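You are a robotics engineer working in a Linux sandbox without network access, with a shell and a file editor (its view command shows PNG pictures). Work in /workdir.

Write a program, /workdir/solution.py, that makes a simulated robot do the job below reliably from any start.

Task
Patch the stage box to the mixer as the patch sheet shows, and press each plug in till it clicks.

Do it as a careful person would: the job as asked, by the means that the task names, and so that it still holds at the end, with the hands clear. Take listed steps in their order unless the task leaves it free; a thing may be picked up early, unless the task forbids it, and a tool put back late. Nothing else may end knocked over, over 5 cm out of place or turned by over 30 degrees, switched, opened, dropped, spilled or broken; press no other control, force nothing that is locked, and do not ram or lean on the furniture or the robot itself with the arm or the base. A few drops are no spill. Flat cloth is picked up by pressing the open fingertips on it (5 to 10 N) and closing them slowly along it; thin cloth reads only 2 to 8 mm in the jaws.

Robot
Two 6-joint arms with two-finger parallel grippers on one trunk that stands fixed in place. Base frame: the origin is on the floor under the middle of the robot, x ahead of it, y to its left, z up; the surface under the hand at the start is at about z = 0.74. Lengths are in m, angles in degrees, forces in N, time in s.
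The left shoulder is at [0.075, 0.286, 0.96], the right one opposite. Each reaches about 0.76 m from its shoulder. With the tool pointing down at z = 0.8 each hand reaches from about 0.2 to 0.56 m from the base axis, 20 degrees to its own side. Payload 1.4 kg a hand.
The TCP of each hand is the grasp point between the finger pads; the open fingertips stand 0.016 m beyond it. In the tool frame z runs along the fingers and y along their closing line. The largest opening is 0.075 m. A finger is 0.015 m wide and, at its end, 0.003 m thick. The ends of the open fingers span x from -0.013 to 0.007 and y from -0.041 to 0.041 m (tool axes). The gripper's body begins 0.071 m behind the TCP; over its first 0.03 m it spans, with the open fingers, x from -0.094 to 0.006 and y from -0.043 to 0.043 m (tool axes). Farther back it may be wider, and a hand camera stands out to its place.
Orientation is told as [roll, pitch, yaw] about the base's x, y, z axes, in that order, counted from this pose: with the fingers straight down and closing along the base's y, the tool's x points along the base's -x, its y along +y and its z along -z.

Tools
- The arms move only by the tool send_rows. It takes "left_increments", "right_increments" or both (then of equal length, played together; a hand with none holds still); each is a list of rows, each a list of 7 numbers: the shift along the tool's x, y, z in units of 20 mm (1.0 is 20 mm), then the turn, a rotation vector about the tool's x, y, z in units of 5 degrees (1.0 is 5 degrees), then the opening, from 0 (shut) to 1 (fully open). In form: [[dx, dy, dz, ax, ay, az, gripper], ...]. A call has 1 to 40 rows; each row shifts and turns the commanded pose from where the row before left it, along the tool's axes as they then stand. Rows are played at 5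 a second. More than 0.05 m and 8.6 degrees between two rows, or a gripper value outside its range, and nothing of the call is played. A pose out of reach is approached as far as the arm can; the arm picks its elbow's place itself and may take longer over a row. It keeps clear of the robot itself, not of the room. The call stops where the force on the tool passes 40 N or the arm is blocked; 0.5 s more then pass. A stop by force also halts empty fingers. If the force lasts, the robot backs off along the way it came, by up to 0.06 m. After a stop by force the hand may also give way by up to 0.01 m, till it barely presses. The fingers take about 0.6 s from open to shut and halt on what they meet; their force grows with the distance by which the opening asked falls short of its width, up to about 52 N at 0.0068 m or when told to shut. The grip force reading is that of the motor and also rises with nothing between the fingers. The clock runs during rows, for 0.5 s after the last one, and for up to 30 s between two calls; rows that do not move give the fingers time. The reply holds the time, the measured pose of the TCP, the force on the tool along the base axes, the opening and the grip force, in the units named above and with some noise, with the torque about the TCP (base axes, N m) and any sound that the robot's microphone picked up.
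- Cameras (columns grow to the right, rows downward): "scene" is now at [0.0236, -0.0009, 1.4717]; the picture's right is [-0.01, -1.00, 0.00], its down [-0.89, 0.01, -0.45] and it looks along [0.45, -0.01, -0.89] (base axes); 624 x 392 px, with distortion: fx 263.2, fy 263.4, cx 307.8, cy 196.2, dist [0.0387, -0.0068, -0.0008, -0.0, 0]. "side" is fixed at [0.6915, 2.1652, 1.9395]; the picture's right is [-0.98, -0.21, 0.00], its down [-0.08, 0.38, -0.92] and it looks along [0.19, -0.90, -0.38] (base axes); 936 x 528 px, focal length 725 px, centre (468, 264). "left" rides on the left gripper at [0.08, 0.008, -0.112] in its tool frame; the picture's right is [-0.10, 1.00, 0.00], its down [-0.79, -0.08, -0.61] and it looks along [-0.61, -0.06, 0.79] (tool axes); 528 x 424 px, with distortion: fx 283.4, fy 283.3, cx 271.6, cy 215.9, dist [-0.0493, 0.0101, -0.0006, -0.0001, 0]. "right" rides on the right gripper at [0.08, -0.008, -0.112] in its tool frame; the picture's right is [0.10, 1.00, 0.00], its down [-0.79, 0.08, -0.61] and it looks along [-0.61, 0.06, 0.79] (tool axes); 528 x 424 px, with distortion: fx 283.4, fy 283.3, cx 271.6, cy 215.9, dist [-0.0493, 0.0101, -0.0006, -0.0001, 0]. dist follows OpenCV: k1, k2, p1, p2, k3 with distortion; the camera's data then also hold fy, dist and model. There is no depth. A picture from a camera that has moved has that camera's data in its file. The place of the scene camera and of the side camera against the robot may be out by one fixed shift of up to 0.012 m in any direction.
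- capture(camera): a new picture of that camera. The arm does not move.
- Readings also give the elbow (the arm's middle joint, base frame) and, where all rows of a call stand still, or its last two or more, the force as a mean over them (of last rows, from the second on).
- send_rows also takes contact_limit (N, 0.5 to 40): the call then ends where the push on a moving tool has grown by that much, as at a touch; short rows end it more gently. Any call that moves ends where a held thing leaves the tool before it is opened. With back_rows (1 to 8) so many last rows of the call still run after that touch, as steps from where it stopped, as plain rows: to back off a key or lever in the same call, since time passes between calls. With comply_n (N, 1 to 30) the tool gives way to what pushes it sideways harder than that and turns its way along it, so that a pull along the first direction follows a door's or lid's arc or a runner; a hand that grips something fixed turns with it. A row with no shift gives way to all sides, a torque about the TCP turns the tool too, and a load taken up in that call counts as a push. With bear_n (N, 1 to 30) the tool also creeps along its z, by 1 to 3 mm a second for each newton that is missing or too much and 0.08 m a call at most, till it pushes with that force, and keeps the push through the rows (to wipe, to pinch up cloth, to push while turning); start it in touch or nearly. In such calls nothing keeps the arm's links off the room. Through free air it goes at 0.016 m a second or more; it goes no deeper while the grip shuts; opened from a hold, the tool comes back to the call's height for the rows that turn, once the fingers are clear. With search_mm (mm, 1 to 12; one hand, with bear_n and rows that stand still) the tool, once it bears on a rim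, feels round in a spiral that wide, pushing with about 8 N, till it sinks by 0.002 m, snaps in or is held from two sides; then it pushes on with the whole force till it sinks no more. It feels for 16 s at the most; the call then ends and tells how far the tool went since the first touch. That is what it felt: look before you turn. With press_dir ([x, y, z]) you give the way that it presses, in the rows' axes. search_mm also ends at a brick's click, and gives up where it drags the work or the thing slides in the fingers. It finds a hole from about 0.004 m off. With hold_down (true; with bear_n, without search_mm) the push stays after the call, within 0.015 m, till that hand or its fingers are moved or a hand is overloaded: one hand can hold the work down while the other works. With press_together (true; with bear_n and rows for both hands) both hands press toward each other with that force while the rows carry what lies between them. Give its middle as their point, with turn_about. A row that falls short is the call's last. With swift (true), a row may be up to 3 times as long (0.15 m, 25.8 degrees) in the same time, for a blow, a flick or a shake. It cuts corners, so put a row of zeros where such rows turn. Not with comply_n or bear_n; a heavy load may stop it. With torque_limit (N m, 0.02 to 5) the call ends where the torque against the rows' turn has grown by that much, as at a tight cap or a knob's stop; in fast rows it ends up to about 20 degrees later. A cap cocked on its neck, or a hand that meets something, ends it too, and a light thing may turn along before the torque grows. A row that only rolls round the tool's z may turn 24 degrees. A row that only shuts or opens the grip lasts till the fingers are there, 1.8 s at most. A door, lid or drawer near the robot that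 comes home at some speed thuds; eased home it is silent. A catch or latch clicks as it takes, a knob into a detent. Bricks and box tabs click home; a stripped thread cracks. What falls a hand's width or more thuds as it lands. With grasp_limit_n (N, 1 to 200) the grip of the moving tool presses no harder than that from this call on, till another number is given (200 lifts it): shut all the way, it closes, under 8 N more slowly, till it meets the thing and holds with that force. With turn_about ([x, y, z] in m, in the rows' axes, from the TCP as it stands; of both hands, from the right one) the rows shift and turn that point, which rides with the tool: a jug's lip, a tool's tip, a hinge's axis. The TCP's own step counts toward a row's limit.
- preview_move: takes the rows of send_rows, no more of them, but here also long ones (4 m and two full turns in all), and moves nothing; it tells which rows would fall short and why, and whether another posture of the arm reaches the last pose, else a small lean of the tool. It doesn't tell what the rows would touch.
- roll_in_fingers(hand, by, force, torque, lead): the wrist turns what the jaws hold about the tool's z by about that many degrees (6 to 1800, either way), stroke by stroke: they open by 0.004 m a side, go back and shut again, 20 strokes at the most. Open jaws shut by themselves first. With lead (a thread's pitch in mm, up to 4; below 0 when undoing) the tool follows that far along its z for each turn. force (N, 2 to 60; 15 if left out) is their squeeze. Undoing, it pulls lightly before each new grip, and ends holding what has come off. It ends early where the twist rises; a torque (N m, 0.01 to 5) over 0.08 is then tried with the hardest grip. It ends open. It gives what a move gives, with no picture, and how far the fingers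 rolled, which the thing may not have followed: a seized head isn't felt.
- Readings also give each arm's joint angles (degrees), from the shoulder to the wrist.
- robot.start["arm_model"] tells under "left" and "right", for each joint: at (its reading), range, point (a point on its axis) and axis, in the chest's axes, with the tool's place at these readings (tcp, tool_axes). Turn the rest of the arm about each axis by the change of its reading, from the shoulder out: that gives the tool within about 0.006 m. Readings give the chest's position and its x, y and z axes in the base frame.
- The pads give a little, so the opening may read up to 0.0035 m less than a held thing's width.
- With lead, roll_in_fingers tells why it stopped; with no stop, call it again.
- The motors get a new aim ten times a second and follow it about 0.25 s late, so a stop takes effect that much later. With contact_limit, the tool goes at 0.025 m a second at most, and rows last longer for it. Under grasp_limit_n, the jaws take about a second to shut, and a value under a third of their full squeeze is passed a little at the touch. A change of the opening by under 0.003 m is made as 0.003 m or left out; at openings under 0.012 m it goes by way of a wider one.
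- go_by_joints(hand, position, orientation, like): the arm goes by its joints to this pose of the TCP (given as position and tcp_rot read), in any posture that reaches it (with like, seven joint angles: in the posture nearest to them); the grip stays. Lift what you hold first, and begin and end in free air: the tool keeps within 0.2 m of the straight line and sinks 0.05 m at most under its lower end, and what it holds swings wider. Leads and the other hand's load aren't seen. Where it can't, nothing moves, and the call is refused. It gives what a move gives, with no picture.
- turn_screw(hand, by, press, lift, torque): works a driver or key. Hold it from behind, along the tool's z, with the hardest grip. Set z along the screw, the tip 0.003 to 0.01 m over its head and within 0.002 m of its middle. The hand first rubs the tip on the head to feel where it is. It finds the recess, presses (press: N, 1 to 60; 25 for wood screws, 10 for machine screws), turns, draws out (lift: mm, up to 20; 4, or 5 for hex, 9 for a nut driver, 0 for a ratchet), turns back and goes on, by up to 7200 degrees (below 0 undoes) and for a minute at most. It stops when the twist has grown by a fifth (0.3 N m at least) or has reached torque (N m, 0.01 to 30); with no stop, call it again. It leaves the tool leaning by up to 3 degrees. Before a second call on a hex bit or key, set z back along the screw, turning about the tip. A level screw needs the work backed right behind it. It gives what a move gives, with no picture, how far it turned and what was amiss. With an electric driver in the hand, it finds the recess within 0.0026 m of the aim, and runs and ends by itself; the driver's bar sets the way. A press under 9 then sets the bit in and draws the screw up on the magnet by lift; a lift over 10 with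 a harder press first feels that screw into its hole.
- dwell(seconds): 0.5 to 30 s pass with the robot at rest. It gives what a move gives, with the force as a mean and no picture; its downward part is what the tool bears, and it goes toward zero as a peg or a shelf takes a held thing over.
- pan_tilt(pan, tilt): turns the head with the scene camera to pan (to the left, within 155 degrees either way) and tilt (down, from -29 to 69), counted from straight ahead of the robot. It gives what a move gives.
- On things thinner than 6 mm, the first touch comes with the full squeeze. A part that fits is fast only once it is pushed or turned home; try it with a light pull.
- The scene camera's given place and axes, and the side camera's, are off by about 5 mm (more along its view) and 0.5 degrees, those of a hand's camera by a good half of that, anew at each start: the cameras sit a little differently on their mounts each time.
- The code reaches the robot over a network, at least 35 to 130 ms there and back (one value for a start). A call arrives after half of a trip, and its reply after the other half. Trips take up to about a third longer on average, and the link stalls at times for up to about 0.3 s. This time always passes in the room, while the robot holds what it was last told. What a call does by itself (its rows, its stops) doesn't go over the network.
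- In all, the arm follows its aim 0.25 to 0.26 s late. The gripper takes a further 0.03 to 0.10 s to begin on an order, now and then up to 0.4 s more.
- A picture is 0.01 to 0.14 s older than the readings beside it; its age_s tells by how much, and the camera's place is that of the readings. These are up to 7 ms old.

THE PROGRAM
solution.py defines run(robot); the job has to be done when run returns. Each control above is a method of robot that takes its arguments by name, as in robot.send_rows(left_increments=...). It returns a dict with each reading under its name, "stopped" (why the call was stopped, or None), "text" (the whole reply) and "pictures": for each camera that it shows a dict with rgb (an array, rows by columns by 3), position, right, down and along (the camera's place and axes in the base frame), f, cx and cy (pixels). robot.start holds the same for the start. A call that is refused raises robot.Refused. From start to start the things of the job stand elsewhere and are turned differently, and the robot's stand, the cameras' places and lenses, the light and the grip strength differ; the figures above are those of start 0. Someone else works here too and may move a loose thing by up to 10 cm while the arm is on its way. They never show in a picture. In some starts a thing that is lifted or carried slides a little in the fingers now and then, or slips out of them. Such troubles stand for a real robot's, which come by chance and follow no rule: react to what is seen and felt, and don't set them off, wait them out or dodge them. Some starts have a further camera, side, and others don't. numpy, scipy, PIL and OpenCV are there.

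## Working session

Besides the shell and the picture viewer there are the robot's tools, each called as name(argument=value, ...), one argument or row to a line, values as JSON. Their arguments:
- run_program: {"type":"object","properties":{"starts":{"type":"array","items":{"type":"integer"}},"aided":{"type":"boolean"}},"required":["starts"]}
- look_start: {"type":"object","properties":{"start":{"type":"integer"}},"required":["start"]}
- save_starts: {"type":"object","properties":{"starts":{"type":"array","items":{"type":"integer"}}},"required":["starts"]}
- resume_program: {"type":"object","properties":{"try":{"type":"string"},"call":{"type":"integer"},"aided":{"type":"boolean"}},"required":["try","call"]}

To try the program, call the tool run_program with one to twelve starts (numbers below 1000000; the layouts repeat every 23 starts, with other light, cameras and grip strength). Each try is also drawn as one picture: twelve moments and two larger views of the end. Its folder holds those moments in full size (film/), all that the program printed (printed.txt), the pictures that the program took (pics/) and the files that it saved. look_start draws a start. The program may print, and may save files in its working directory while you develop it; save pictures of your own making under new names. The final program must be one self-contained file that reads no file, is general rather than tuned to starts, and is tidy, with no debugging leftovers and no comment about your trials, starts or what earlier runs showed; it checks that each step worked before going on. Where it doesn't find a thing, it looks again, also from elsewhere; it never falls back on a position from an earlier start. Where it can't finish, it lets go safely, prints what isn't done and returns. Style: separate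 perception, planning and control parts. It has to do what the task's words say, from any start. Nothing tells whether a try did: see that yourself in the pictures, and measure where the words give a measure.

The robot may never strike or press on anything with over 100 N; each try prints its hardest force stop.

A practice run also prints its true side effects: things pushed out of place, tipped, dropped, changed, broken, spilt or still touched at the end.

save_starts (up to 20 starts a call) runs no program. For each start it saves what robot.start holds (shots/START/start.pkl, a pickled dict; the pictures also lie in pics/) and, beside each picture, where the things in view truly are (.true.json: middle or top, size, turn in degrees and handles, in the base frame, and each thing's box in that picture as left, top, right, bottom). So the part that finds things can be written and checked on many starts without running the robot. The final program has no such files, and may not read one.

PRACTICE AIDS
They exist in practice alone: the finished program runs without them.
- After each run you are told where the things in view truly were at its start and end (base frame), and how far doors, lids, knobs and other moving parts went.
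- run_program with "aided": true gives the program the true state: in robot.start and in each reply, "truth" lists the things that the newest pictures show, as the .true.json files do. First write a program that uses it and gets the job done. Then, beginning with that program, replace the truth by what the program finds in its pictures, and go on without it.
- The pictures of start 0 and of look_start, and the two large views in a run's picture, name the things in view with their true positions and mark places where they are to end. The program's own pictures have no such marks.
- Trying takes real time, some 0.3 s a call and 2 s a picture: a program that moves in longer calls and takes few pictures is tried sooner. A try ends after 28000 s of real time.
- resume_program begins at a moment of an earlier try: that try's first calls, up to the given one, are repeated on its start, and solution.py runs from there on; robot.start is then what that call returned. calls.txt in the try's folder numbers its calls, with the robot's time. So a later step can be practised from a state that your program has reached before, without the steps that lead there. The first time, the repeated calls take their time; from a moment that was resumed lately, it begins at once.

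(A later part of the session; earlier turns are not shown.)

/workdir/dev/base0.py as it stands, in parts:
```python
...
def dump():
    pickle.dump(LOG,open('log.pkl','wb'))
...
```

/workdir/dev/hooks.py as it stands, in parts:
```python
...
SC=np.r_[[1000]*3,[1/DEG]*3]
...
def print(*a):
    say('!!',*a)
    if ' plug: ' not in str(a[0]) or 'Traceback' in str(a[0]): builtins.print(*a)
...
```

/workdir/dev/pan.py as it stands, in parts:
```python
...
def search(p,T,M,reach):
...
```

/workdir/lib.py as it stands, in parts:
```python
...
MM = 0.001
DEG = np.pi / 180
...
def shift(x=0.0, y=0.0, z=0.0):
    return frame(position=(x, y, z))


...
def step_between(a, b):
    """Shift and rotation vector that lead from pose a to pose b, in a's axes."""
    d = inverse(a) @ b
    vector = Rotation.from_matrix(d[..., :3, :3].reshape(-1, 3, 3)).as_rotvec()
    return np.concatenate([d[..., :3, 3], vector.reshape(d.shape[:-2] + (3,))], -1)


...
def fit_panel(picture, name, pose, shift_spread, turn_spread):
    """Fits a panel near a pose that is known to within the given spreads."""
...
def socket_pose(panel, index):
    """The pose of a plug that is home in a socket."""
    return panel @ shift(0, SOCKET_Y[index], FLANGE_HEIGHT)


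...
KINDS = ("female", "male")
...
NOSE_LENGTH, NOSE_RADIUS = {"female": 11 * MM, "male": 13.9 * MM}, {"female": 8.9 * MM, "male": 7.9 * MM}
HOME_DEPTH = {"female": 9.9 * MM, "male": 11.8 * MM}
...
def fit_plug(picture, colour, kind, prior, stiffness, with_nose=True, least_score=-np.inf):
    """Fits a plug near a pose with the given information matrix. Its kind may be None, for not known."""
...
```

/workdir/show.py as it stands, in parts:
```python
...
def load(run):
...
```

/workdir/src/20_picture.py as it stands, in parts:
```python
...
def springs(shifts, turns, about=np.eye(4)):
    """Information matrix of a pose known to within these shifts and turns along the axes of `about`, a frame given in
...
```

View /workdir/v/a.png

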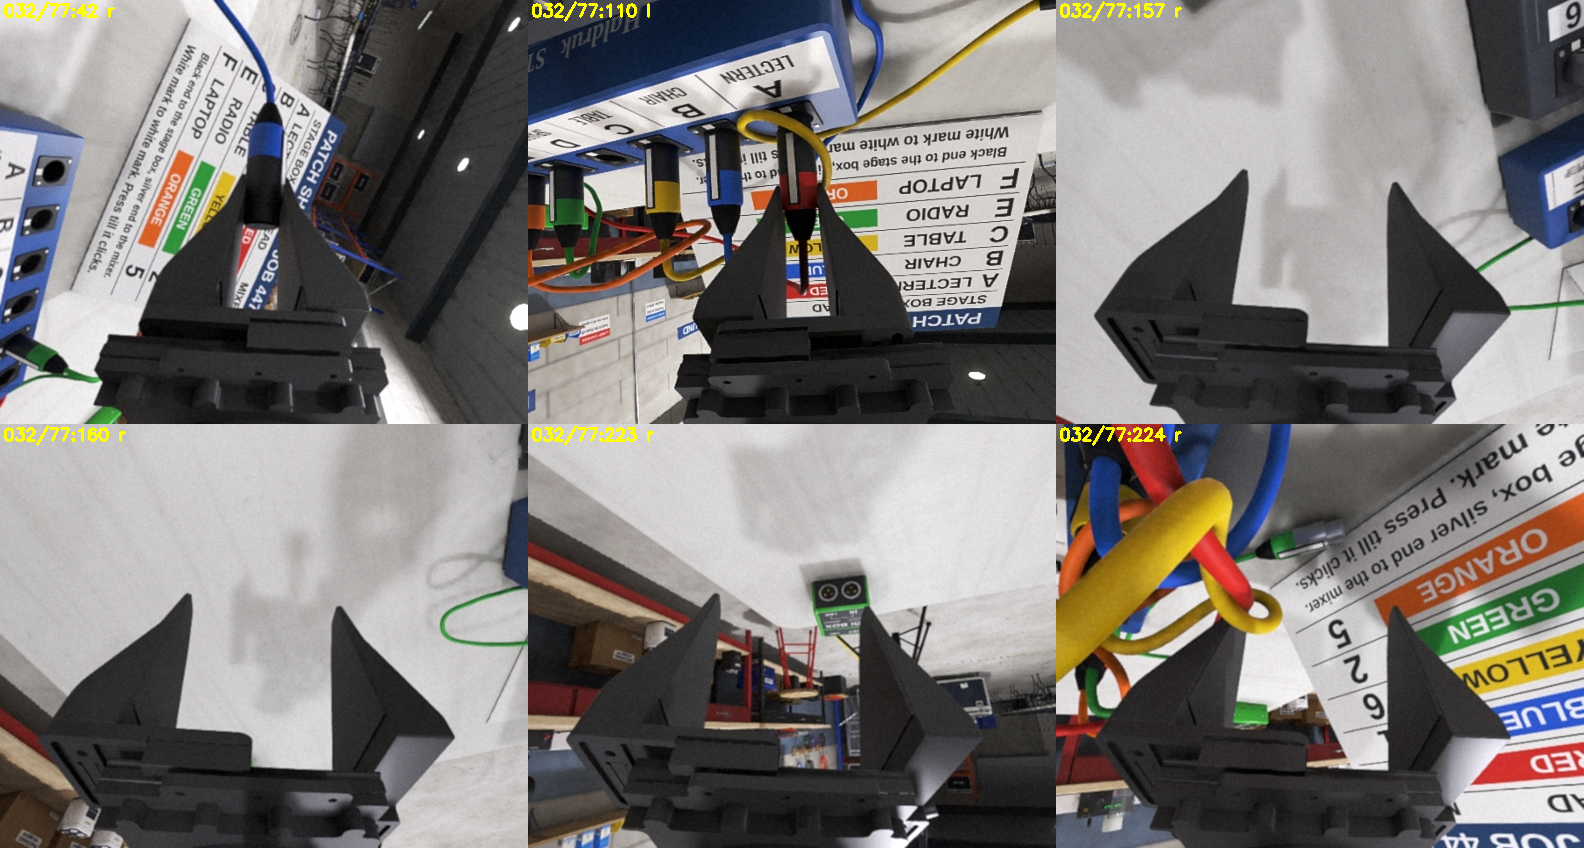

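```bash
cd /workdir && sed -n 1,135p src/20_picture.py; sed -n 1,30p src/35_plugs.py; grep -n "^def \|^class " src/10_geometry.py src/20_picture.py src/30_panels.py src/35_plugs.py
```

```text
# ======================================================================================================================
# Perception: pictures and edge fitting
# ======================================================================================================================

GRAY = np.ones(3) / 3
HUES = {"red": (-20, 12), "orange": (12, 35), "yellow": (35, 75), "green": (85, 165), "blue": (195, 250)}
COLOUR_MIXES = {"red": (1.2, -0.8, -0.4), "orange": (1.1, -0.2, -0.9), "yellow": (0.6, 0.6, -1.2),
                "green": (-1, 2, -1), "blue": (-1.1, -0.5, 1.6)}


class Picture:
    """One camera picture. `pose` is the camera's, and `grippers` lists hand, tool pose and opening of each hand."""

    def __init__(self, data):
        self.rgb = np.asarray(data["rgb"])[..., :3]
        self.height, self.width = self.rgb.shape[:2]
        self.focal = np.array([data["f"], data.get("fy", data["f"])], float)
        self.centre = np.array([data["cx"], data["cy"]], float)
        self.distortion = np.array(data.get("dist", np.zeros(5)), float)
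        u, _, v = np.linalg.svd(np.c_[data["right"], data["down"], data["along"]])
        self.pose = frame(u @ v, data["position"])
        self.grippers = []
        light = (self.rgb.astype(np.float32) / 255) ** 2.2
        self.light = cv2.GaussianBlur(light / self._white(light), (0, 0), 0.6)
        self.tones = np.minimum(self.light, 1.2) ** 0.45
        self._shades = {}

    @staticmethod
    def _white(light):
        """The colour of white. Most of any view is grey or white, so the median hue of what is not burnt out tells it."""
        pixels = light[::4, ::4].reshape(-1, 3)
        top = pixels.max(1)
        usable = pixels[(top > 0.02) & (top < 0.93)]
        if len(usable) < 50:
            return np.ones(3, np.float32)
        cast = np.median(usable / usable.mean(1, keepdims=True), 0)
        return (cast * max(np.percentile(top / cast.max(), 90), 0.2)).astype(np.float32)

    def shade(self, colour):
        """An image of how far each pixel has a lead's colour, with its brightness, its darkest channel, and whether it
        is on a cord of another colour. Blue cords are not told there, as the stage box is blue too."""
        if colour not in self._shades:
            hue, saturation, value = cv2.split(cv2.cvtColor(self.tones, cv2.COLOR_RGB2HSV))
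            vivid = np.clip((saturation - 0.28) / 0.2, 0, 1) * np.clip((value - 0.1) / 0.08, 0, 1)
            low, high = HUES[colour]
            foreign = (vivid > 0.7) & ((hue - low + 6) % 360 > high - low + 12) & ((hue + 20) % 360 < 185)
            foreign = cv2.dilate(cv2.erode(foreign.astype(np.float32), np.ones((3, 3))), np.ones((7, 7)))
            self._shades[colour] = np.dstack([vivid * ((hue - low) % 360 < high - low), value, self.tones.min(2), foreign])
        return self._shades[colour]

    def under_cords(self, points, own_colour="blue"):
        return self.sample(self.project(points), self.shade(own_colour))[..., 3] > 0.5

    def shows(self, points, margin=1.0 * MM):
        """Which points are in view and not behind a gripper."""
        seen = self.inside(self.project(points), 3)
        for hand, tool, opening in self.grippers:
            back = inverse(tool)
            seen &= ~gripper_hides(hand, opening, apply(back, self.pose[:3, 3]), apply(back, points), margin)
        return seen

    def off_ray(self, pixel, point):
        """How far a point is from the line of sight through a pixel."""
        return np.linalg.norm(np.cross(point - self.pose[:3, 3], self.rays([pixel])[0]))

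    def project(self, points):
        """Pixels of points of the base frame; far outside the picture for those not in front of the lens."""
        local = (points - self.pose[:3, 3]) @ self.pose[:3, :3]
        depth = np.maximum(local[..., 2], 1e-6)
        x, y = np.clip(local[..., 0] / depth, -2, 2), np.clip(local[..., 1] / depth, -2, 2)
        k1, k2, p1, p2, k3 = self.distortion
        r2 = x * x + y * y
        gain = 1 + r2 * (k1 + r2 * (k2 + r2 * k3))
        pixels = np.stack([x * gain + 2 * p1 * x * y + p2 * (r2 + 2 * x * x),
                           y * gain + p1 * (r2 + 2 * y * y) + 2 * p2 * x * y], -1) * self.focal + self.centre
        return np.where(((local[..., 2] > 0.01) & (r2 < 2.5))[..., None], pixels, -1000.0)

    def rays(self, pixels):
        """Unit directions in the base frame through pixels (n x 2)."""
        matrix = np.array([[self.focal[0], 0, self.centre[0]], [0, self.focal[1], self.centre[1]], [0, 0, 1]])
        flat = cv2.undistortPoints(np.asarray(pixels, float).reshape(-1, 1, 2), matrix, self.distortion)[:, 0]
        return unit(np.c_[flat, np.ones(len(flat))]) @ self.pose[:3, :3].T

    def on_level(self, pixels, height):
        """Where the rays through pixels meet a level plane."""
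        rays, eye = self.rays(pixels), self.pose[:3, 3]
        return eye + rays * ((height - eye[2]) / np.minimum(rays[:, 2], -1e-3))[:, None]

    def inside(self, pixels, margin=1):
        return ((pixels[..., 0] >= margin) & (pixels[..., 0] <= self.width - 1 - margin)
                & (pixels[..., 1] >= margin) & (pixels[..., 1] <= self.height - 1 - margin))

    def sample(self, pixels, image=None, method=cv2.INTER_LINEAR):
        image = self.light if image is None else image
        flat = pixels.reshape(-1, 2).astype(np.float32)
        width = min(len(flat), 4096)
        padded = np.resize(flat, (-(-len(flat) // width), width, 2))
        values = cv2.remap(image, padded, None, method).reshape((-1,) + image.shape[2:])
        return values[:len(flat)].reshape(pixels.shape[:-1] + image.shape[2:])

    def flatten(self, pose, x_range, y_range, pitch, image=None):
        """The plane z = 0 of a pose as an image, x upward and y to the left, and the mask of what is in view."""
        x = np.arange(x_range[1], x_range[0], -pitch) - pitch / 2
        y = np.arange(y_range[1], y_range[0], -pitch) - pitch / 2
        pixels = self.project(pose[:3, 3] + x[:, None, None] * pose[:3, 0] + y[None, :, None] * pose[:3, 1])
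        return self.sample(pixels, image), self.inside(pixels)


class Edges:
    """Points on the edges of a model: their tangent, the way to the brighter side, the colour mix in which that side
    is brighter, a weight, and whether either side may be the brighter one."""

    def __init__(self):
        self.parts = []

    def add(self, points, tangent, brighter, mix=GRAY, weight=1.0, either=False):
        points = np.atleast_2d(points)
        columns = [np.broadcast_to(np.asarray(c, float), points.shape) for c in (points, tangent, brighter, mix)]
        self.parts.append(np.hstack(columns + [np.broadcast_to([weight, either], (len(points), 2))]))

    def add_line(self, a, b, spacing, brighter, **more):
        a, b = np.asarray(a, float), np.asarray(b, float)
        count = max(1, round(np.linalg.norm(b - a) / spacing))
        self.add(a + ((np.arange(count) + 0.5) / count)[:, None] * (b - a), unit(b - a), brighter, **more)

    def add_rectangle(self, middle, along, across, spacing, bright=True, **more):
        """A rectangle of half sides `along` and `across`, brighter or darker than its surroundings."""
        for out, side in ((along, across), (-along, across), (across, along), (-across, along)):
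            short = side - 1.0 * MM * unit(side)
            self.add_line(middle + out - short, middle + out + short, spacing, unit(out) * (-1 if bright else 1), **more)

    def add_circle(self, middle, radius, count, bright=True, **more):
        out = ring(np.arange(count) * 2 * np.pi / count)
        self.add(middle + radius * out, np.cross(Z, out), -out if bright else out, **more)

# ======================================================================================================================
# Perception: the plugs
# ======================================================================================================================
# A plug's frame lies on its axis where the nose meets the body: z toward the cord, the white stripe toward -x.

KINDS = ("female", "male")
PANEL_OF = {"female": "stage box", "male": "mixer"}
NOSE_LENGTH, NOSE_RADIUS = {"female": 11 * MM, "male": 13.9 * MM}, {"female": 8.9 * MM, "male": 7.9 * MM}
HOME_DEPTH = {"female": 9.9 * MM, "male": 11.8 * MM}
PLUG_RADIUS, BAND_RADIUS, BOOT_RADII = 9.9 * MM, 10.15 * MM, (9.6 * MM, 4.4 * MM)
BAND, TAIL = (22.85 * MM, 40.65 * MM), 57.2 * MM
STRIPE, STRIPE_HALF_WIDTH, STRIPE_RADIUS = (3.2 * MM, 37.8 * MM), 1.7 * MM, 10.05 * MM
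AT_BAND = shift(z=np.mean(BAND))
SILVER = 0.4


def plug_edges(picture, pose, colour, kind, with_stripe, with_nose=True):
    """The edges of a plug that the picture should show."""
    eye = apply(inverse(pose), picture.pose[:3, 3])
    bearing, distance = np.arctan2(eye[1], eye[0]), max(np.hypot(*eye[:2]), 0.02)
    edges, mix, silver = Edges(), COLOUR_MIXES[colour], kind == "male"
    tip = -NOSE_LENGTH[kind]

    def outline(ends, radii, count, sign, **more):
        taper = (radii[0] - radii[1]) / (ends[1] - ends[0])
        cosine = (radii[0] - taper * (eye[2] - ends[0])) / distance
        for out in ring(bearing + np.arccos(cosine) * np.array([-1, 1])) if abs(cosine) < 0.6 else ():
            if not (with_stripe and out[0] < -0.85 and radii[1] >= PLUG_RADIUS):
                a, b = (radius * out + z * Z for radius, z in zip(radii, ends))
                edges.add(a + np.linspace(0.15, 0.85, count)[:, None] * (b - a), unit(b - a), sign * out, **more)
src/10_geometry.py:5:def unit(v):
src/10_geometry.py:9:def turn(vector):
src/10_geometry.py:15:def turn_about(axis, angle):
src/10_geometry.py:19:def frame(rotation=np.eye(3), position=(0, 0, 0)):
src/10_geometry.py:27:def shift(x=0.0, y=0.0, z=0.0):
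src/10_geometry.py:31:def inverse(pose):
src/10_geometry.py:36:def apply(pose, points):
src/10_geometry.py:44:def step_pose(step):
src/10_geometry.py:50:def step_between(a, b):
src/10_geometry.py:57:def separation(a, b):
src/10_geometry.py:63:def straight_path(a, b, count):
src/10_geometry.py:70:def facing(direction):
src/10_geometry.py:76:def tool_rotation(roll=0.0, pitch=0.0, yaw=0.0):
src/10_geometry.py:87:def arm_base(hand):
src/10_geometry.py:91:def arm_links(hand, joints):
src/10_geometry.py:108:def forward(hand, joints):
src/10_geometry.py:112:def solve_joints(hand, pose):
src/20_picture.py:11:class Picture:
src/20_picture.py:109:class Edges:
src/20_picture.py:140:def ring(angles):
src/20_picture.py:144:def find_edges(picture, pose, edges, reach):
src/20_picture.py:171:class Fit:
src/20_picture.py:184:def fit_pose(picture, model, pose, stiffness, reaches, prior=None):
src/20_picture.py:215:def springs(shifts, turns, about=np.eye(4)):
src/20_picture.py:226:def finger_edges():
src/20_picture.py:239:def fit_mount(hand, pictures):
src/30_panels.py:15:def panel_edges(name):
src/30_panels.py:36:def panel_sketch(name, pitch):
src/30_panels.py:61:def panel_candidates(picture, name, height, count=4):
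src/30_panels.py:89:def fit_panel(picture, name, pose, shift_spread, turn_spread):
src/30_panels.py:100:def find_panel(picture, name, height):
src/30_panels.py:114:def off_by_a_socket(picture, name, fit):
src/30_panels.py:119:def socket_pose(panel, index):
src/35_plugs.py:17:def plug_edges(picture, pose, colour, kind, with_stripe, with_nose=True):
src/35_plugs.py:59:class Likeness:
src/35_plugs.py:102:def refine_likeness(picture, colour, prior, stiffness, rounds=4, count=300):
src/35_plugs.py:118:def find_stripe(picture, pose, colour):
src/35_plugs.py:139:class PlugFit(Fit):
src/35_plugs.py:162:def fit_plug(picture, colour, kind, prior, stiffness, with_nose=True, least_score=-np.inf):
src/35_plugs.py:200:def unrolled(pose, like):
src/35_plugs.py:206:def lying_poses(point, headings, slopes=0.0):
src/35_plugs.py:211:def band_spots(picture, colour, height, count=40):
src/35_plugs.py:232:def guess_poses(picture, colour, spot, height, slopes):
src/35_plugs.py:244:def fit_at_spot(picture, colour, kind, spot, table, least_score):
src/35_plugs.py:269:def find_plugs(picture, colour, kind, table, worth_trying, least_score):
```

```bash
cd /workdir && sed -n 30,280p src/35_plugs.py
```

```text
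                edges.add(a + np.linspace(0.15, 0.85, count)[:, None] * (b - a), unit(b - a), sign * out, **more)

    def arc(z, radius, angles, way, **more):
        edges.add(radius * ring(angles) + z * Z, np.cross(Z, ring(angles)), way * Z, **more)

    plain = dict(either=True, weight=0.3 if silver else 0.6)
    outline((tip, 0), [NOSE_RADIUS[kind]] * 2, 4, 1, **plain)
    outline((0, BAND[0]), [PLUG_RADIUS] * 2, 8, 1, **plain)
    outline(BAND, [BAND_RADIUS] * 2, 7, -1, mix=mix)
    outline((BAND[1], TAIL), BOOT_RADII, 4, 1, weight=0.6)
    near = bearing + np.linspace(-1.1, 1.1, 11)
    bare = near[np.cos(near) > -0.85] if with_stripe else near
    arc(BAND[0], BAND_RADIUS, bare, 1, mix=mix)
    arc(BAND[1], BAND_RADIUS - 0.7 * MM, bare, -1, mix=mix)
    arc(tip, NOSE_RADIUS[kind] - 0.5 * MM, near + np.pi * (eye[2] < tip), -1, **plain)
    if silver and eye[2] < tip - 0.5 * distance:
        arc(tip, NOSE_RADIUS[kind] - 0.5 * MM, near, -1, **plain)
    if abs(eye[2] - TAIL) < 0.35 * distance:
        arc(TAIL, BOOT_RADII[1], bearing + np.array([-0.25, 0, 0.25]), 1, mix=mix, weight=0.6)
    frontal = np.clip(-2.5 * np.cos(bearing) - 0.5, 0, 1)
    for z, way in zip(STRIPE, (1, -1)) if with_stripe and frontal else ():
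        edges.add(z * Z - STRIPE_RADIUS * X, Y, way * Z, mix=np.eye(3)[np.argmin(mix)], weight=4 * frontal)
        edges.add(np.linspace(STRIPE[0] + 2 * MM, STRIPE[1] - 2 * MM, 15)[:, None] * Z - STRIPE_RADIUS * X
                  + way * STRIPE_HALF_WIDTH * Y, Z, -way * Y, weight=frontal)
    table = edges.table()
    points = apply(pose, table[:, :3])
    return table[picture.shows(points) & ~picture.under_cords(points, colour) & (with_nose | (table[:, 2] > 0))]


class Likeness:
    """How much a picture looks like a plug of some colour at each of many poses. It is sampled on a grid that is laid
    round the plug's near side, so the plug's roll does not matter."""

    ALONG = np.array([-9, -4, 6, 11, 16, 20, 25.5, 28.5, 31.5, 34.5, 37, 44.5, 48.5, 52.5, 61, 66]) * MM
    ACROSS = np.r_[-13, np.arange(-9, 9.1, 1.2), 13] * MM
    NOSE, BODY, BAND, BOOT, CORD = slice(0, 2), slice(2, 6), slice(6, 11), slice(11, 14), slice(14, 16)

    def __init__(self, picture, poses, colour, unhidden=False):
        axis, origin = poses[:, :3, 2], poses[:, :3, 3]
        sight = picture.pose[:3, 3] - origin
        side = unit(np.cross(axis, sight))
        near = np.cross(side, axis)
        radius = np.interp(self.ALONG, (-2 * MM, 0, BAND[1], TAIL, 0.06), (8 * MM, 0.01, 0.01, 4 * MM, 2 * MM))
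        bulge = np.sqrt(np.maximum(radius[:, None] ** 2 - self.ACROSS ** 2, 0))
        grid = np.stack(np.broadcast_arrays(self.ALONG[:, None], self.ACROSS, bulge), -1)
        points = origin[:, None] + grid.reshape(-1, 3) @ np.stack([axis, side, near], 1)
        self.shown = np.ones(bulge.shape, bool) if unhidden else picture.shows(points[0]).reshape(bulge.shape)
        values = picture.sample(picture.project(points), picture.shade(colour)).reshape((-1,) + bulge.shape + (4,))
        coloured, bright, pale, covered = np.moveaxis(values, -1, 0)
        inner, core, outer = np.abs(self.ACROSS) < 8 * MM, np.abs(self.ACROSS) < 3.5 * MM, np.abs(self.ACROSS) > 0.012

        level = np.maximum(self._mean(bright, self.BAND, inner, 0.5), 0.12)
        ridge = (pale[:, :, 3:-3] - 0.5 * (pale[:, :, 1:-5] + pale[:, :, 5:-1])) / level[:, None, None]
        weights = self.shown[:, 3:-3] * np.array([0] * 2 + [1] * 4 + [1.5] * 5 + [0] * 5)[:, None]
        stripe = ((np.minimum(ridge, 0.6) * weights).sum(1) / np.maximum(weights.sum(0), 5)).max(1)

        front = np.where((self.shown & inner)[:6], bright[:, :6], np.nan).reshape(len(poses), -1)
        shown = np.isfinite(front[0]).sum()
        self.front = np.sort(front)[:, int(0.4 * shown)] / np.sqrt(level) * (1 if shown >= 20 else np.nan)
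        self.band = self._mean(coloured, self.BAND, inner)
        cord = np.minimum(self._mean(coloured, self.CORD, core, 0.3) * 2, 1)
        self.score = (np.minimum(self.band, 0.5) * 2 + self.band - self._mean(coloured, self.BAND, outer)
                      - 2 * self._mean(coloured, self.BODY, inner) - 2 * self._mean(coloured, self.BOOT, core)
                      + np.clip(1.4 - 2 * self._mean(bright * (1 - 0.7 * covered), self.BOOT, core, 0.4 * level) / level, -1, 0.7)
                      + 0.7 * cord + 1.5 * stripe)
        self.rough_score = self.score + 0.3 * cord - 1.2 * stripe

    def _mean(self, values, rows, columns, otherwise=0.0):
        shown = self.shown[rows] & columns
        return values[:, rows][:, shown].mean(1) if shown.sum() >= 3 else np.zeros(len(values)) + otherwise


def refine_likeness(picture, colour, prior, stiffness, rounds=4, count=300):
    """Searches round a pose, as far as its information matrix allows, for the best likeness to a plug."""
    random = np.random.default_rng(0)
    root = np.linalg.cholesky(np.linalg.inv(stiffness))
    centre, shape = np.zeros(6), 1.3 * np.eye(6)
    for _ in range(rounds):
        draws = np.vstack([centre, centre + random.normal(size=(count, 6)) @ shape.T])
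        steps = draws @ root.T
        pivoted = np.c_[steps[:, :3] + np.cross(steps[:, 3:], AT_BAND[:3, 3]), steps[:, 3:] * (1, 1, 0)]
        poses = prior @ AT_BAND @ step_pose(pivoted) @ inverse(AT_BAND)
        score = Likeness(picture, poses, colour).score - 0.02 * (draws ** 2).sum(1)
        best = np.argsort(-score)[:count // 15]
        centre, shape = draws[best[0]], np.linalg.cholesky(0.7 * np.cov(draws[best].T) + 0.05 * shape @ shape.T)
    return poses[best]


def find_stripe(picture, pose, colour):
    """Goes round the near side of a plug's band for a gap in its colour; a glint, unlike the stripe, leaves the colour
    in the light. Returns the pose rolled to have its stripe there, and how clear the gap is, from 0 to 1."""
    eye = apply(inverse(pose), picture.pose[:3, 3])
    angles = np.arctan2(eye[1], eye[0]) + np.arange(-72, 73, 3) * DEG
    points = apply(pose, (BAND_RADIUS * ring(angles) + np.linspace(25, 36, 6)[:, None, None] * MM * Z).reshape(-1, 3))
    shown = picture.shows(points, 0.5 * MM).reshape(6, -1, 1)
    light = (picture.sample(picture.project(points)).reshape(6, -1, 3) * shown).sum(0) / np.maximum(shown.sum(0), 1)
    mix, shown = np.array(COLOUR_MIXES[colour]), shown.sum((0, 2)) >= 2
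    amount, apart = light @ mix / mix.clip(0).sum(), (angles - angles[:, None]) / DEG
    gap, *flanks = (shown & (np.abs(apart - middle) < width) for middle, width in ((0, 10), (-27, 8), (27, 8)))
    clearness = 1.0 * (gap.sum(1) >= 6)
    for values in (amount, amount / (light.max(1) + 0.004)):
        inside, *beside = (part @ values / np.maximum(part.sum(1), 1) for part in [gap] + flanks)
        beside = np.sort(np.where([flank.sum(1) >= 3 for flank in flanks], beside, np.max(beside, 0)), 0)
        clearness = np.minimum(clearness, 1 - np.clip(inside / np.maximum(beside.mean(0), 1e-4), 0, 1))
    clearness *= (beside[1] > 0.25) * np.clip(beside[0] / np.maximum(beside[1], 0.01) + 0.6, 0, 1)
    best = np.convolve(clearness, np.ones(3), "same").argmax()
    return pose @ frame(turn((angles[best] - np.pi) * Z)), clearness[best]


class PlugFit(Fit):
    """A plug's fit, with whether its stripe shows, its likeness score, and how bright its front is."""

    def __init__(self, fit, likeness, with_stripe):
        self.__dict__.update(fit.__dict__, with_stripe=with_stripe)
        self.score, self.band, self.front = likeness.score[0], likeness.band[0], likeness.front[0]

    def kind(self):
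        return None if np.isnan(self.front) else KINDS[int(self.front > SILVER)]

    def good(self):
        """Whether the fit bears out a plug that was expected there."""
        if self.count <= 15:
            return self.count > 9 and self.share > 0.8
        return (self.share > 0.62 and self.score > 2.0 or self.share > 0.75 and self.band > 0.3
                or self.share > 0.7 and self.count > 32 or self.share > 0.88 and self.count > 19)

    def convincing(self, least_score):
        """Whether the fit shows a plug where none was expected."""
        return self.count > 36 and (self.share > 0.72 and self.score > least_score
                                    or self.share > 0.6 and self.band > 0.93 and self.score > least_score - 0.3)


def fit_plug(picture, colour, kind, prior, stiffness, with_nose=True, least_score=-np.inf):
    """Fits a plug near a pose with the given information matrix. Its kind may be None, for not known."""
    starts = refine_likeness(picture, colour, prior, stiffness)
    likeness = Likeness(picture, starts[:1], colour)
    if likeness.score[0] < least_score:
        return PlugFit(Fit(prior, np.zeros((6, 6)), 0.0, 0.0), likeness, False)
    kind = kind or KINDS[int(likeness.front[0] > SILVER)]

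    def attempt(pose, with_stripe, reaches):
        roll = step_between(prior, pose)[5]
        anchor = prior @ frame(turn(roll * Z)) if roll ** 2 * stiffness[5, 5] > 4 else prior
        fit = fit_pose(picture, lambda at: plug_edges(picture, at, colour, kind, with_stripe, with_nose), pose,
                       stiffness, reaches, anchor)
        step = step_between(anchor, fit.pose)
        return fit.merit - 0.3 * step @ stiffness @ step, fit, with_stripe

    def attempts(poses, reaches):
        for pose in poses:
            rolled, clearness = find_stripe(picture, pose, colour)
            striped = [attempt(rolled, True, reaches)] if clearness > 0.4 else []
            yield from striped
            if clearness < 0.75 or striped[0][1].share < 0.8:
                yield attempt(unrolled(pose, prior), False, reaches)

    def best(options):
        return max(options, key=lambda option: option[0])

    chosen = best(attempts([starts[0], starts[4], prior], (6, 4, 3, 2, 2)))
    if chosen[1].share < 0.9:
        sight = unit(apply(chosen[1].pose, AT_BAND[:3, 3]) - picture.pose[:3, 3])
        chosen = best([chosen, *attempts(frame(position=np.outer((-10, -5, 5, 10), sight * MM)) @ chosen[1].pose, (4, 3, 2, 2))])
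    _, fit, with_stripe = chosen
    rolled, clearness = find_stripe(picture, fit.pose, colour)
    if clearness < 0.3 if with_stripe else clearness > 0.55:
        _, fit, with_stripe = attempt(unrolled(fit.pose, prior) if with_stripe else rolled, not with_stripe, (3, 2, 2))
    return PlugFit(fit, Likeness(picture, fit.pose[None], colour), with_stripe)


def unrolled(pose, like):
    """A plug's pose, rolled about its axis to be as near as may be to another."""
    turned = pose[:3, :3].T @ like[:3, :3]
    return pose @ frame(turn(np.arctan2(turned[1, 0] - turned[0, 1], turned[0, 0] + turned[1, 1]) * Z))


def lying_poses(point, headings, slopes=0.0):
    """Poses of a plug with its band at a point and its stripe upward; the cord leaves toward each heading."""
    return frame(turn_about(Z, headings) @ turn_about(Y, np.pi / 2 - np.asarray(slopes)), point) @ inverse(AT_BAND)


def band_spots(picture, colour, height, count=40):
    """Pixels at which a patch of the colour is about as large as a plug's band would be at that height."""
    mask = picture.shade(colour)[..., 0]
    rows, columns = np.mgrid[0:picture.height:8, 0:picture.width:8]
    points = picture.on_level(np.c_[columns.ravel(), rows.ravel()], height)
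    sizes = picture.focal[0] * 2 * PLUG_RADIUS / ((points - picture.pose[:3, 3]) @ picture.pose[:3, 2])
    sizes = cv2.resize(sizes.reshape(rows.shape).astype(np.float32), mask.shape[::-1])
    merit = np.zeros_like(mask)
    for size in 13 * 1.4 ** np.arange(5):
        patch = cv2.GaussianBlur(mask, (0, 0), 0.3 * size) - cv2.GaussianBlur(mask, (0, 0), 0.9 * size)
        merit = np.where(np.abs(np.log(np.maximum(sizes, 1) / size)) < 0.18, patch, merit)
    spots = []
    while len(spots) < count:
        _, value, _, spot = cv2.minMaxLoc(merit)
        if value < 0.11:
            break
        cv2.circle(merit, spot, round(0.8 * float(sizes[spot[::-1]])), 0, -1)
        spots.append(spot)
    return spots


def guess_poses(picture, colour, spot, height, slopes):
    """Likely poses of a plug whose band shows at a pixel and is at about that height, as (likeness, pose), best first."""
    headings, slopes, offsets = (a.ravel() for a in np.meshgrid(np.arange(0, 360, 15) * DEG, np.multiply(slopes, DEG),
                                                                (-4 * MM, 0, 4 * MM), indexing="ij"))
    poses = lying_poses(picture.on_level([spot], height + 6 * MM)[0], headings, slopes)
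    side = unit(np.cross(poses[:, :3, 2], -picture.rays([spot])[0]))
    poses[:, :3, 3] += offsets[:, None] * side - 7 * MM * np.cross(side, poses[:, :3, 2])
    scores = Likeness(picture, poses, colour, unhidden=True).rough_score
    rivals = np.where(np.cos(headings - headings[:, None]) > np.cos(35 * DEG), scores, -np.inf).max(1)
    return [(scores[k], poses[k]) for k in np.argsort(-scores) if scores[k] >= rivals[k]]


def fit_at_spot(picture, colour, kind, spot, table, least_score):
    """The fit of a plug whose band shows at a pixel, or None. It may lie on the table, or else lean or hang higher up."""
    lying = springs((2.5 * MM, 4 * MM, 4 * MM), (10 * DEG, 4 * DEG, 1.0), AT_BAND)
    guess = guess_poses(picture, colour, spot, table + PLUG_RADIUS, [0])[0][1]
    fit = fit_plug(picture, colour, kind, guess, lying, least_score=least_score - 0.1)
    best, bar = (fit, fit.merit + 12) if fit.convincing(least_score) else (None, -np.inf)
    if best and best.share > 0.85:
        return best

    def leeway(pose):
        return springs((4 * MM, 4 * MM, 0.012), 17 * DEG, frame(pose[:3, :3].T @ facing(picture.rays([spot])[0]), AT_BAND[:3, 3]))

    def edges(pose):
        return plug_edges(picture, pose, colour, kind or "female", False)

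    trials = [(score, fit_pose(picture, edges, guess, leeway(guess), (6, 4, 3, 2))) for height in (0.03, 0.055, 0.08, 0.105)
              for score, guess in guess_poses(picture, colour, spot, table + height, (-35, 0, 35, 70))[:4] if score > least_score - 0.5]
    for score, trial in sorted(trials, key=lambda pair: -pair[0] - pair[1].count / 8)[:4]:
        if trial.count > 18 and not (best and best.share > 0.85):
            fit = fit_plug(picture, colour, kind, trial.pose, leeway(trial.pose), least_score=least_score)
            if fit.convincing(least_score) and fit.merit > bar and apply(fit.pose, AT_BAND[:3, 3])[2] > table:
                best, bar = fit, fit.merit
    return best


def find_plugs(picture, colour, kind, table, worth_trying, least_score):
    """The fits of all plugs of a colour (and kind, or None) that show at spots of a picture which are worth trying."""
    scores = {spot: guess_poses(picture, colour, spot, table + 0.03, (-30, 0, 40))[0][0]
              for spot in band_spots(picture, colour, table + 0.025) if worth_trying(spot)}
    found = []
    for spot in sorted(scores, key=scores.get, reverse=True)[:8]:
        if scores[spot] > 1.5 and all(picture.off_ray(spot, apply(fit.pose, AT_BAND[:3, 3])) > 0.012 for fit in found):
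            fit = fit_at_spot(picture, colour, kind, spot, table, least_score)
            if fit and worth_trying(picture.project(apply(fit.pose, AT_BAND[:3, 3]))):
                found += [fit] if all(separation(fit.pose, known.pose)[0] > 0.015 for known in found) else []
    return found
```

```bash
cd /workdir && ls runs/032_start64 runs/026_start46; python3 - <<'EOF'
import re,glob,numpy as np
rows=[]
for d in sorted(glob.glob('runs/02[036]_start*')+glob.glob('runs/032_start*')):
    on=False
    for l in open(d+'/log.txt'):
        if l.startswith('>'): on=l.startswith('> inspect')
        m=re.search(r'pic(\d+) \w+ fit (\w+) (\w+) share ([\d.]+) n(\d+) sc(\S+) fr\S+ st(\d) \[(.*?)\]',l)
        if on and m:
            s=np.array(m[8].split(),float);sh,n=float(m[4]),int(m[5])
            if 'BAD' not in l or sh>.55 and n>20: rows.append((d[5:8]+'/'+d[-2:],m[1],m[2][0]+m[3][0].upper(),sh,n,int(m[7]),s[2],round(np.hypot(*s[3:5]),1),s[5]))
print(len(rows))
A=np.array([r[3:] for r in rows])
for nm,k in (('n>50',A[:,1]>50),('n35-50',(A[:,1]<=50)&(A[:,1]>35)),('n<=35',A[:,1]<=35)):
    print(nm,k.sum(),'h',np.percentile(A[k,3],[1,10,50,90,97]).round(1),'tilt',np.percentile(A[k,4],[50,90,97]).round(1))
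for r in rows:
    if r[6]>2 or r[7]>4.6: print(*r)
EOF
```

```text
runs/032_start64:
calls.txt
film
film.png
log.pkl
log.txt
pics
printed.txt
solution.py
440
n>50 347 h [-2.9 -2.1 -0.4  1.6  2.8] tilt [1.7 3.2 4.3]
n35-50 43 h [-2.  -1.1  0.7  2.7  3.3] tilt [1.7 2.9 3.9]
n<=35 50 h [-2.2 -0.8  1.   3.6  4.9] tilt [1.3 2.7 5. ]
020/24 263 gF 0.58 29 0 5.0 2.5 0.0
020/24 264 gF 0.68 53 1 2.8 2.1 0.6
020/25 219 bF 0.66 33 0 3.5 3.7 -0.0
020/25 219 gF 0.64 32 0 4.7 3.3 -0.0
020/25 220 gF 0.8 63 1 2.6 2.3 -0.8
020/26 357 rF 0.88 71 1 1.3 7.3 -13.2
020/31 247 yF 0.92 72 1 -2.3 5.2 -1.8
020/32 364 gF 0.91 71 1 3.1 1.1 -2.4
020/32 364 bF 0.78 39 0 2.9 2.1 -0.0
020/34 212 yF 0.75 59 1 3.1 3.4 0.9
023/36 247 oF 0.91 58 1 1.9 4.8 -0.6
023/37 286 bF 0.96 74 1 4.1 5.4 -0.6
023/37 289 bF 0.94 73 1 6.5 8.6 0.0
023/37 297 bF 0.97 76 1 3.1 3.6 -2.0
023/39 208 oF 0.91 71 1 4.2 4.2 1.5
023/39 210 oF 0.99 60 1 2.5 3.7 -0.3
023/40 175 bF 0.86 68 1 4.2 6.5 -2.3
023/40 176 bF 0.77 60 1 2.5 4.3 -1.1
023/46 63 gM 0.97 72 1 2.1 1.5 -0.1
023/50 186 gF 0.92 22 0 3.6 1.4 0.0
023/50 225 bF 0.97 48 1 3.4 3.5 0.4
023/50 225 yF 0.61 27 0 4.4 2.0 -0.0
023/50 226 yF 0.63 28 0 3.9 2.7 -0.0
026/47 172 gF 0.94 48 1 2.8 2.0 -0.3
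026/51 211 gF 0.95 47 1 3.0 1.2 -0.4
026/53 172 bF 0.96 27 0 2.5 0.9 -0.0
026/56 184 oM 0.92 68 1 -2.9 4.7 -0.4
026/56 185 oF 0.73 27 0 2.2 2.2 -0.0
026/60 253 oF 0.97 48 1 4.3 4.1 -0.8
026/60 254 oF 0.93 72 1 4.2 5.2 -1.2
026/60 261 gF 0.96 50 1 2.3 2.4 -0.3
026/60 261 oF 0.92 51 1 4.7 4.7 -1.7
026/60 262 oF 0.96 75 1 4.3 4.6 -1.3
026/60 284 yF 0.92 72 1 2.1 0.9 0.3
032/61 219 gF 0.94 29 0 2.2 1.3 0.0
032/64 198 oF 0.98 30 1 5.9 9.3 24.8
032/64 199 oF 0.94 35 0 1.6 6.1 0.0
032/65 205 bF 0.65 33 0 2.6 2.8 0.0
032/83 171 gF 0.98 57 1 2.8 2.1 0.1
032/83 172 bF 0.86 67 1 2.3 3.0 1.1ls: cannot access 'runs/026_start46': No such file or directory
```

```bash
cd /workdir && sed -n 140,225p src/20_picture.py; cat > t61.py <<'EOF'
from show import *
import re,glob
np.set_printoptions(precision=1,suppress=True,linewidth=200)
IDX={'red':(0,2),'blue':(1,0),'yellow':(2,5),'green':(4,1),'orange':(5,4)};SC=np.r_[[1000]*3,[1/DEG]*3]
rows=[]
PRI=[((1,1,5),2),((.4,.4,5),4),((.4,.4,3),6)]
for d in sorted(glob.glob('runs/032_start*')):
    L,pic,_=load(d[5:]);txt=open(d+'/log.txt').read();txt=txt[txt.rindex('> inspect'):]
    for n,name in re.findall(r'pic(\d+) (mixer|stage box) share',txt):
        p=pic(int(n));kind=KINDS[name=='mixer'];pf=fit_panel(p,name,L['panels'][name],5*MM,0.7*DEG)
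        for col in IDX:
            home=socket_pose(pf.pose,IDX[col][kind=='male'])@shift(z=NOSE_LENGTH[kind]-HOME_DEPTH[kind]);r=[]
            for sh,t in PRI:
                S=springs(np.array(sh)*MM,t*DEG);f=fit_plug(p,col,kind,home,S,with_nose=False);s=step_between(home,f.pose)*SC
                r.append([f.share,f.count,f.with_stripe,s[2],s[3],s[4],np.sqrt(np.linalg.inv(f.information+S)[2,2])*1000])
            rows.append((d[-2:],n,col[0]+kind[0].upper(),np.array(r)))
pickle.dump(rows,open('/tmp/insp.pkl','wb'))
for kind in 'FM':
  for j in range(len(PRI)):
    A=np.array([r[3][j] for r in rows if r[2][1]==kind and (r[0],r[2]) not in(('64','oF'),('62','rM'))]);k=(A[:,0]>.7)&(A[:,2]>0)
    print(kind,PRI[j],k.sum(),len(k),'h',np.percentile(A[k,3],[0,10,50,90,100]),'rx',np.percentile(A[k,4],[0,50,100]),'ry',np.percentile(A[k,5],[0,50,100]),'sd',np.percentile(A[k,6],[10,50,90]))
for r in rows:
    if r[3][:,3].max()>1.8: print(*r[:3],r[3][1],r[3][2,3:])
EOF
python3 t61.py
```

```text
def ring(angles):
    return np.stack([np.cos(angles), np.sin(angles), np.zeros_like(angles)], -1)


def find_edges(picture, pose, edges, reach):
    """Looks for each model edge along its normal in the picture.

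    Returns the normals, how far along them (in pixels) the edges were found, and weights (0: not found).
    """
    points = apply(pose, edges[:, :3])
    pixels = picture.project(points)
    tangent = unit(picture.project(points + 1e-4 * edges[:, 3:6] @ pose[:3, :3].T) - pixels)
    normal = np.c_[tangent[:, 1], -tangent[:, 0]]
    brighter = picture.project(points + 1e-4 * edges[:, 6:9] @ pose[:3, :3].T) - pixels
    normal *= np.where((brighter * normal).sum(1) < 0, -1, 1)[:, None]
    offsets = np.arange(-reach - 1.5, reach + 1.51, 0.5)
    line = pixels[:, None] + offsets[:, None] * normal[:, None]
    light = sum(picture.sample(line + k * tangent[:, None], method=cv2.INTER_CUBIC) for k in (-0.7, 0.7)) / 2
    profile = (light * edges[:, None, 9:12]).sum(-1)
    slope, offsets = profile[:, 2:] - profile[:, :-2], offsets[1:-1]
    slope = np.where(edges[:, 13:14] > 0, np.abs(slope), slope)
    contrast = slope / np.sqrt(np.maximum(light.max(-1)[:, 1:-1], 0) + 0.02)
    peak = (slope[:, 1:-1] >= slope[:, :-2]) & (slope[:, 1:-1] > slope[:, 2:])
    merit = peak * np.minimum(contrast[:, 1:-1], 0.25) * np.exp(-(offsets[1:-1] / reach) ** 2)
    rows, best = np.arange(len(edges)), merit.argmax(1) + 1
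    before, at, after = (slope[rows, best + k] for k in (-1, 0, 1))
    found = offsets[best] + 0.25 * (before - after) / np.minimum(before - 2 * at + after, -1e-9)
    weight = np.clip((contrast[rows, best] - 0.02) / 0.08, 0, 1) * (merit.max(1) > 0)
    return normal, found, weight * edges[:, 12] * picture.inside(pixels, reach + 2)


class Fit:
    """A fitted pose, its information matrix (for a shift and a turn in its own axes), and how many of the model's
    edges in view were found."""

    def __init__(self, pose, information, count, expected):
        self.pose, self.information, self.count, self.expected = pose, information, count, expected
        self.share = count / max(expected, 1)
        self.merit = count - 0.6 * (expected - count)

    def covariance(self):
        return np.linalg.inv(self.information + np.diag([1.0] * 3 + [0.1] * 3))


def fit_pose(picture, model, pose, stiffness, reaches, prior=None):
    """Fits the pose of a model to its edges in a picture.

    `model(pose)` gives the edges to look for. The pose is drawn toward `prior` (else toward where it starts) with the
    information matrix `stiffness`. Bright areas spread a little in a picture, which is fitted too.
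    """
    prior = pose if prior is None else prior
    usual_spread = spread = 0.1
    for reach in reaches:
        edges = model(pose)
        if len(edges) < 12:
            return Fit(pose, np.zeros((6, 6)), 0.0, 0.0)
        normal, found, weight = find_edges(picture, pose, edges, reach)
        target = picture.project(apply(pose, edges[:, :3])) + found[:, None] * normal
        signed = 1.0 * (edges[:, 13] == 0)
        for _ in range(3):
            points = apply(pose, edges[:, :3])
            pixels = picture.project(points + 1e-5 * np.r_[np.zeros((1, 3)), pose[:3, :3].T][:, None])
            error = ((pixels[0] - target) * normal).sum(1) - spread * signed
            slope = ((pixels[1:] - pixels[0]) * normal).sum(2).T / 1e-5
            jacobian = np.c_[slope, np.cross(edges[:, :3], slope), -signed]
            trust = weight / (1 + (error / (0.15 + 0.15 * reach)) ** 2) / 0.4 ** 2
            data = jacobian.T @ (jacobian * trust[:, None]) + np.diag([0] * 6 + [0.15 ** -2])
            pull = jacobian.T @ (error * trust) + np.r_[stiffness @ step_between(prior, pose),
                                                        (spread - usual_spread) * 0.15 ** -2]
            step = -np.linalg.solve(data + np.pad(stiffness, (0, 1)), pull)
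            pose, spread = pose @ step_pose(step[:6]), spread + step[6]
    matched = edges[(weight > 0.2 * edges[:, 12]) & (np.abs(error) < 0.9), 12].sum()
    return Fit(pose, data[:6, :6] - np.outer(data[6, :6], data[6, :6]) / data[6, 6], matched, edges[:, 12].sum())


def springs(shifts, turns, about=np.eye(4)):
    """Information matrix of a pose known to within these shifts and turns along the axes of `about`, a frame given in
    the pose's own frame."""
    back = about[:3, :3].T
    carry = np.zeros((6, 6))
    carry[:3, :3] = carry[3:, 3:] = back
    carry[:3, 3:] = back @ np.cross(np.eye(3), about[:3, 3]).T
    spreads = np.r_[np.broadcast_to(shifts, 3), np.broadcast_to(turns, 3)]
    return carry.T @ np.diag(spreads ** -2.0) @ carry


F ((1, 1, 5), 2) 53 68 h [-1.6 -0.9  0.1  1.6  2.8] rx [-1.8  0.3  1.7] ry [-3.   0.4  3.1] sd [0.9 1.1 1.3]
F ((0.4, 0.4, 5), 4) 53 68 h [-1.4 -0.9 -0.2  1.9  8.9] rx [-5.2  0.2  1.7] ry [-10.7   0.6   3.6] sd [0.6 0.6 1.2]
F ((0.4, 0.4, 3), 6) 53 68 h [-1.3 -0.9 -0.2  2.   8.6] rx [-5.1  0.2  1.8] ry [-10.5   0.5   3.7] sd [0.6 0.6 1.2]
M ((1, 1, 5), 2) 58 59 h [-3.4 -2.5 -1.2  0.1  0.5] rx [-1.9 -0.   1.6] ry [-0.6  1.7  3.9] sd [0.9 1.  1.1]
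M ((0.4, 0.4, 5), 4) 58 59 h [-2.2 -1.7 -0.9 -0.2  0.2] rx [-2.1 -0.   1.7] ry [-0.7  1.9  4.6] sd [0.6 0.6 0.7]
M ((0.4, 0.4, 3), 6) 58 59 h [-2.2 -1.6 -0.9 -0.2  0.2] rx [-2.1 -0.1  1.8] ry [-0.8  1.9  4.7] sd [0.6 0.6 0.6]
59 172 rF [ 1.  26.6  0.   2.8  2.  -3.   1.2] [ 2.7  2.  -2.9  1.2]
59 172 yF [ 0.7 35.8  0.   2.   1.  -2.2  1.2] [ 1.6  0.9 -1.9  1.1]
61 219 gF [ 0.9 28.   0.   3.5 -1.3 -2.9  1.6] [ 3.  -1.  -2.4  1.6]
63 186 yF [ 0.9 49.6  1.   2.5  0.6 -2.5  1.2] [ 2.3  0.6 -2.4  1.1]
63 186 gF [  0.9  70.2   1.    8.9  -5.2 -10.7   0.8] [  8.6  -5.1 -10.5   0.8]
64 198 oF [ 1.  29.2  1.   6.5  5.6 -8.5  1. ] [ 6.2  7.1 -7.3  1. ]
64 199 oF [ 1.  36.8  0.   3.1  5.8 -4.3  1.2] [ 3.3  5.7 -4.9  1.2]
65 205 bF [ 0.7 33.6  0.   4.   1.2 -4.6  1.3] [ 3.6  1.  -4.1  1.2]
65 205 yF [ 0.9 67.2  1.   2.5  0.2 -3.1  1.2] [ 2.7  0.2 -3.3  1.2]
66 185 rF [ 1.  75.4  1.   2.   0.8 -2.1  0.7] [ 2.1  0.9 -2.4  0.8]
78 177 rF [ 0.8 29.4  1.   1.3 -0.8 -0.1  1.2] [ 0.8 -0.6  0.5  1.3]
78 177 gF [ 1.  76.8  1.   1.2  0.9  2.6  0.6] [1.  1.  2.8 0.6]
83 171 gF [ 0.9 54.8  1.   3.8 -0.2 -4.6  1. ] [ 3.7 -0.2 -4.6  1. ]
83 172 bF [ 0.9 67.4  1.   4.   0.2 -5.2  1.3] [ 3.7  0.2 -5.   1.3]
83 172 oF [ 0.9 32.8  0.   2.6 -1.7 -3.6  1.2] [ 2.7 -1.7 -3.8  1.2]
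```

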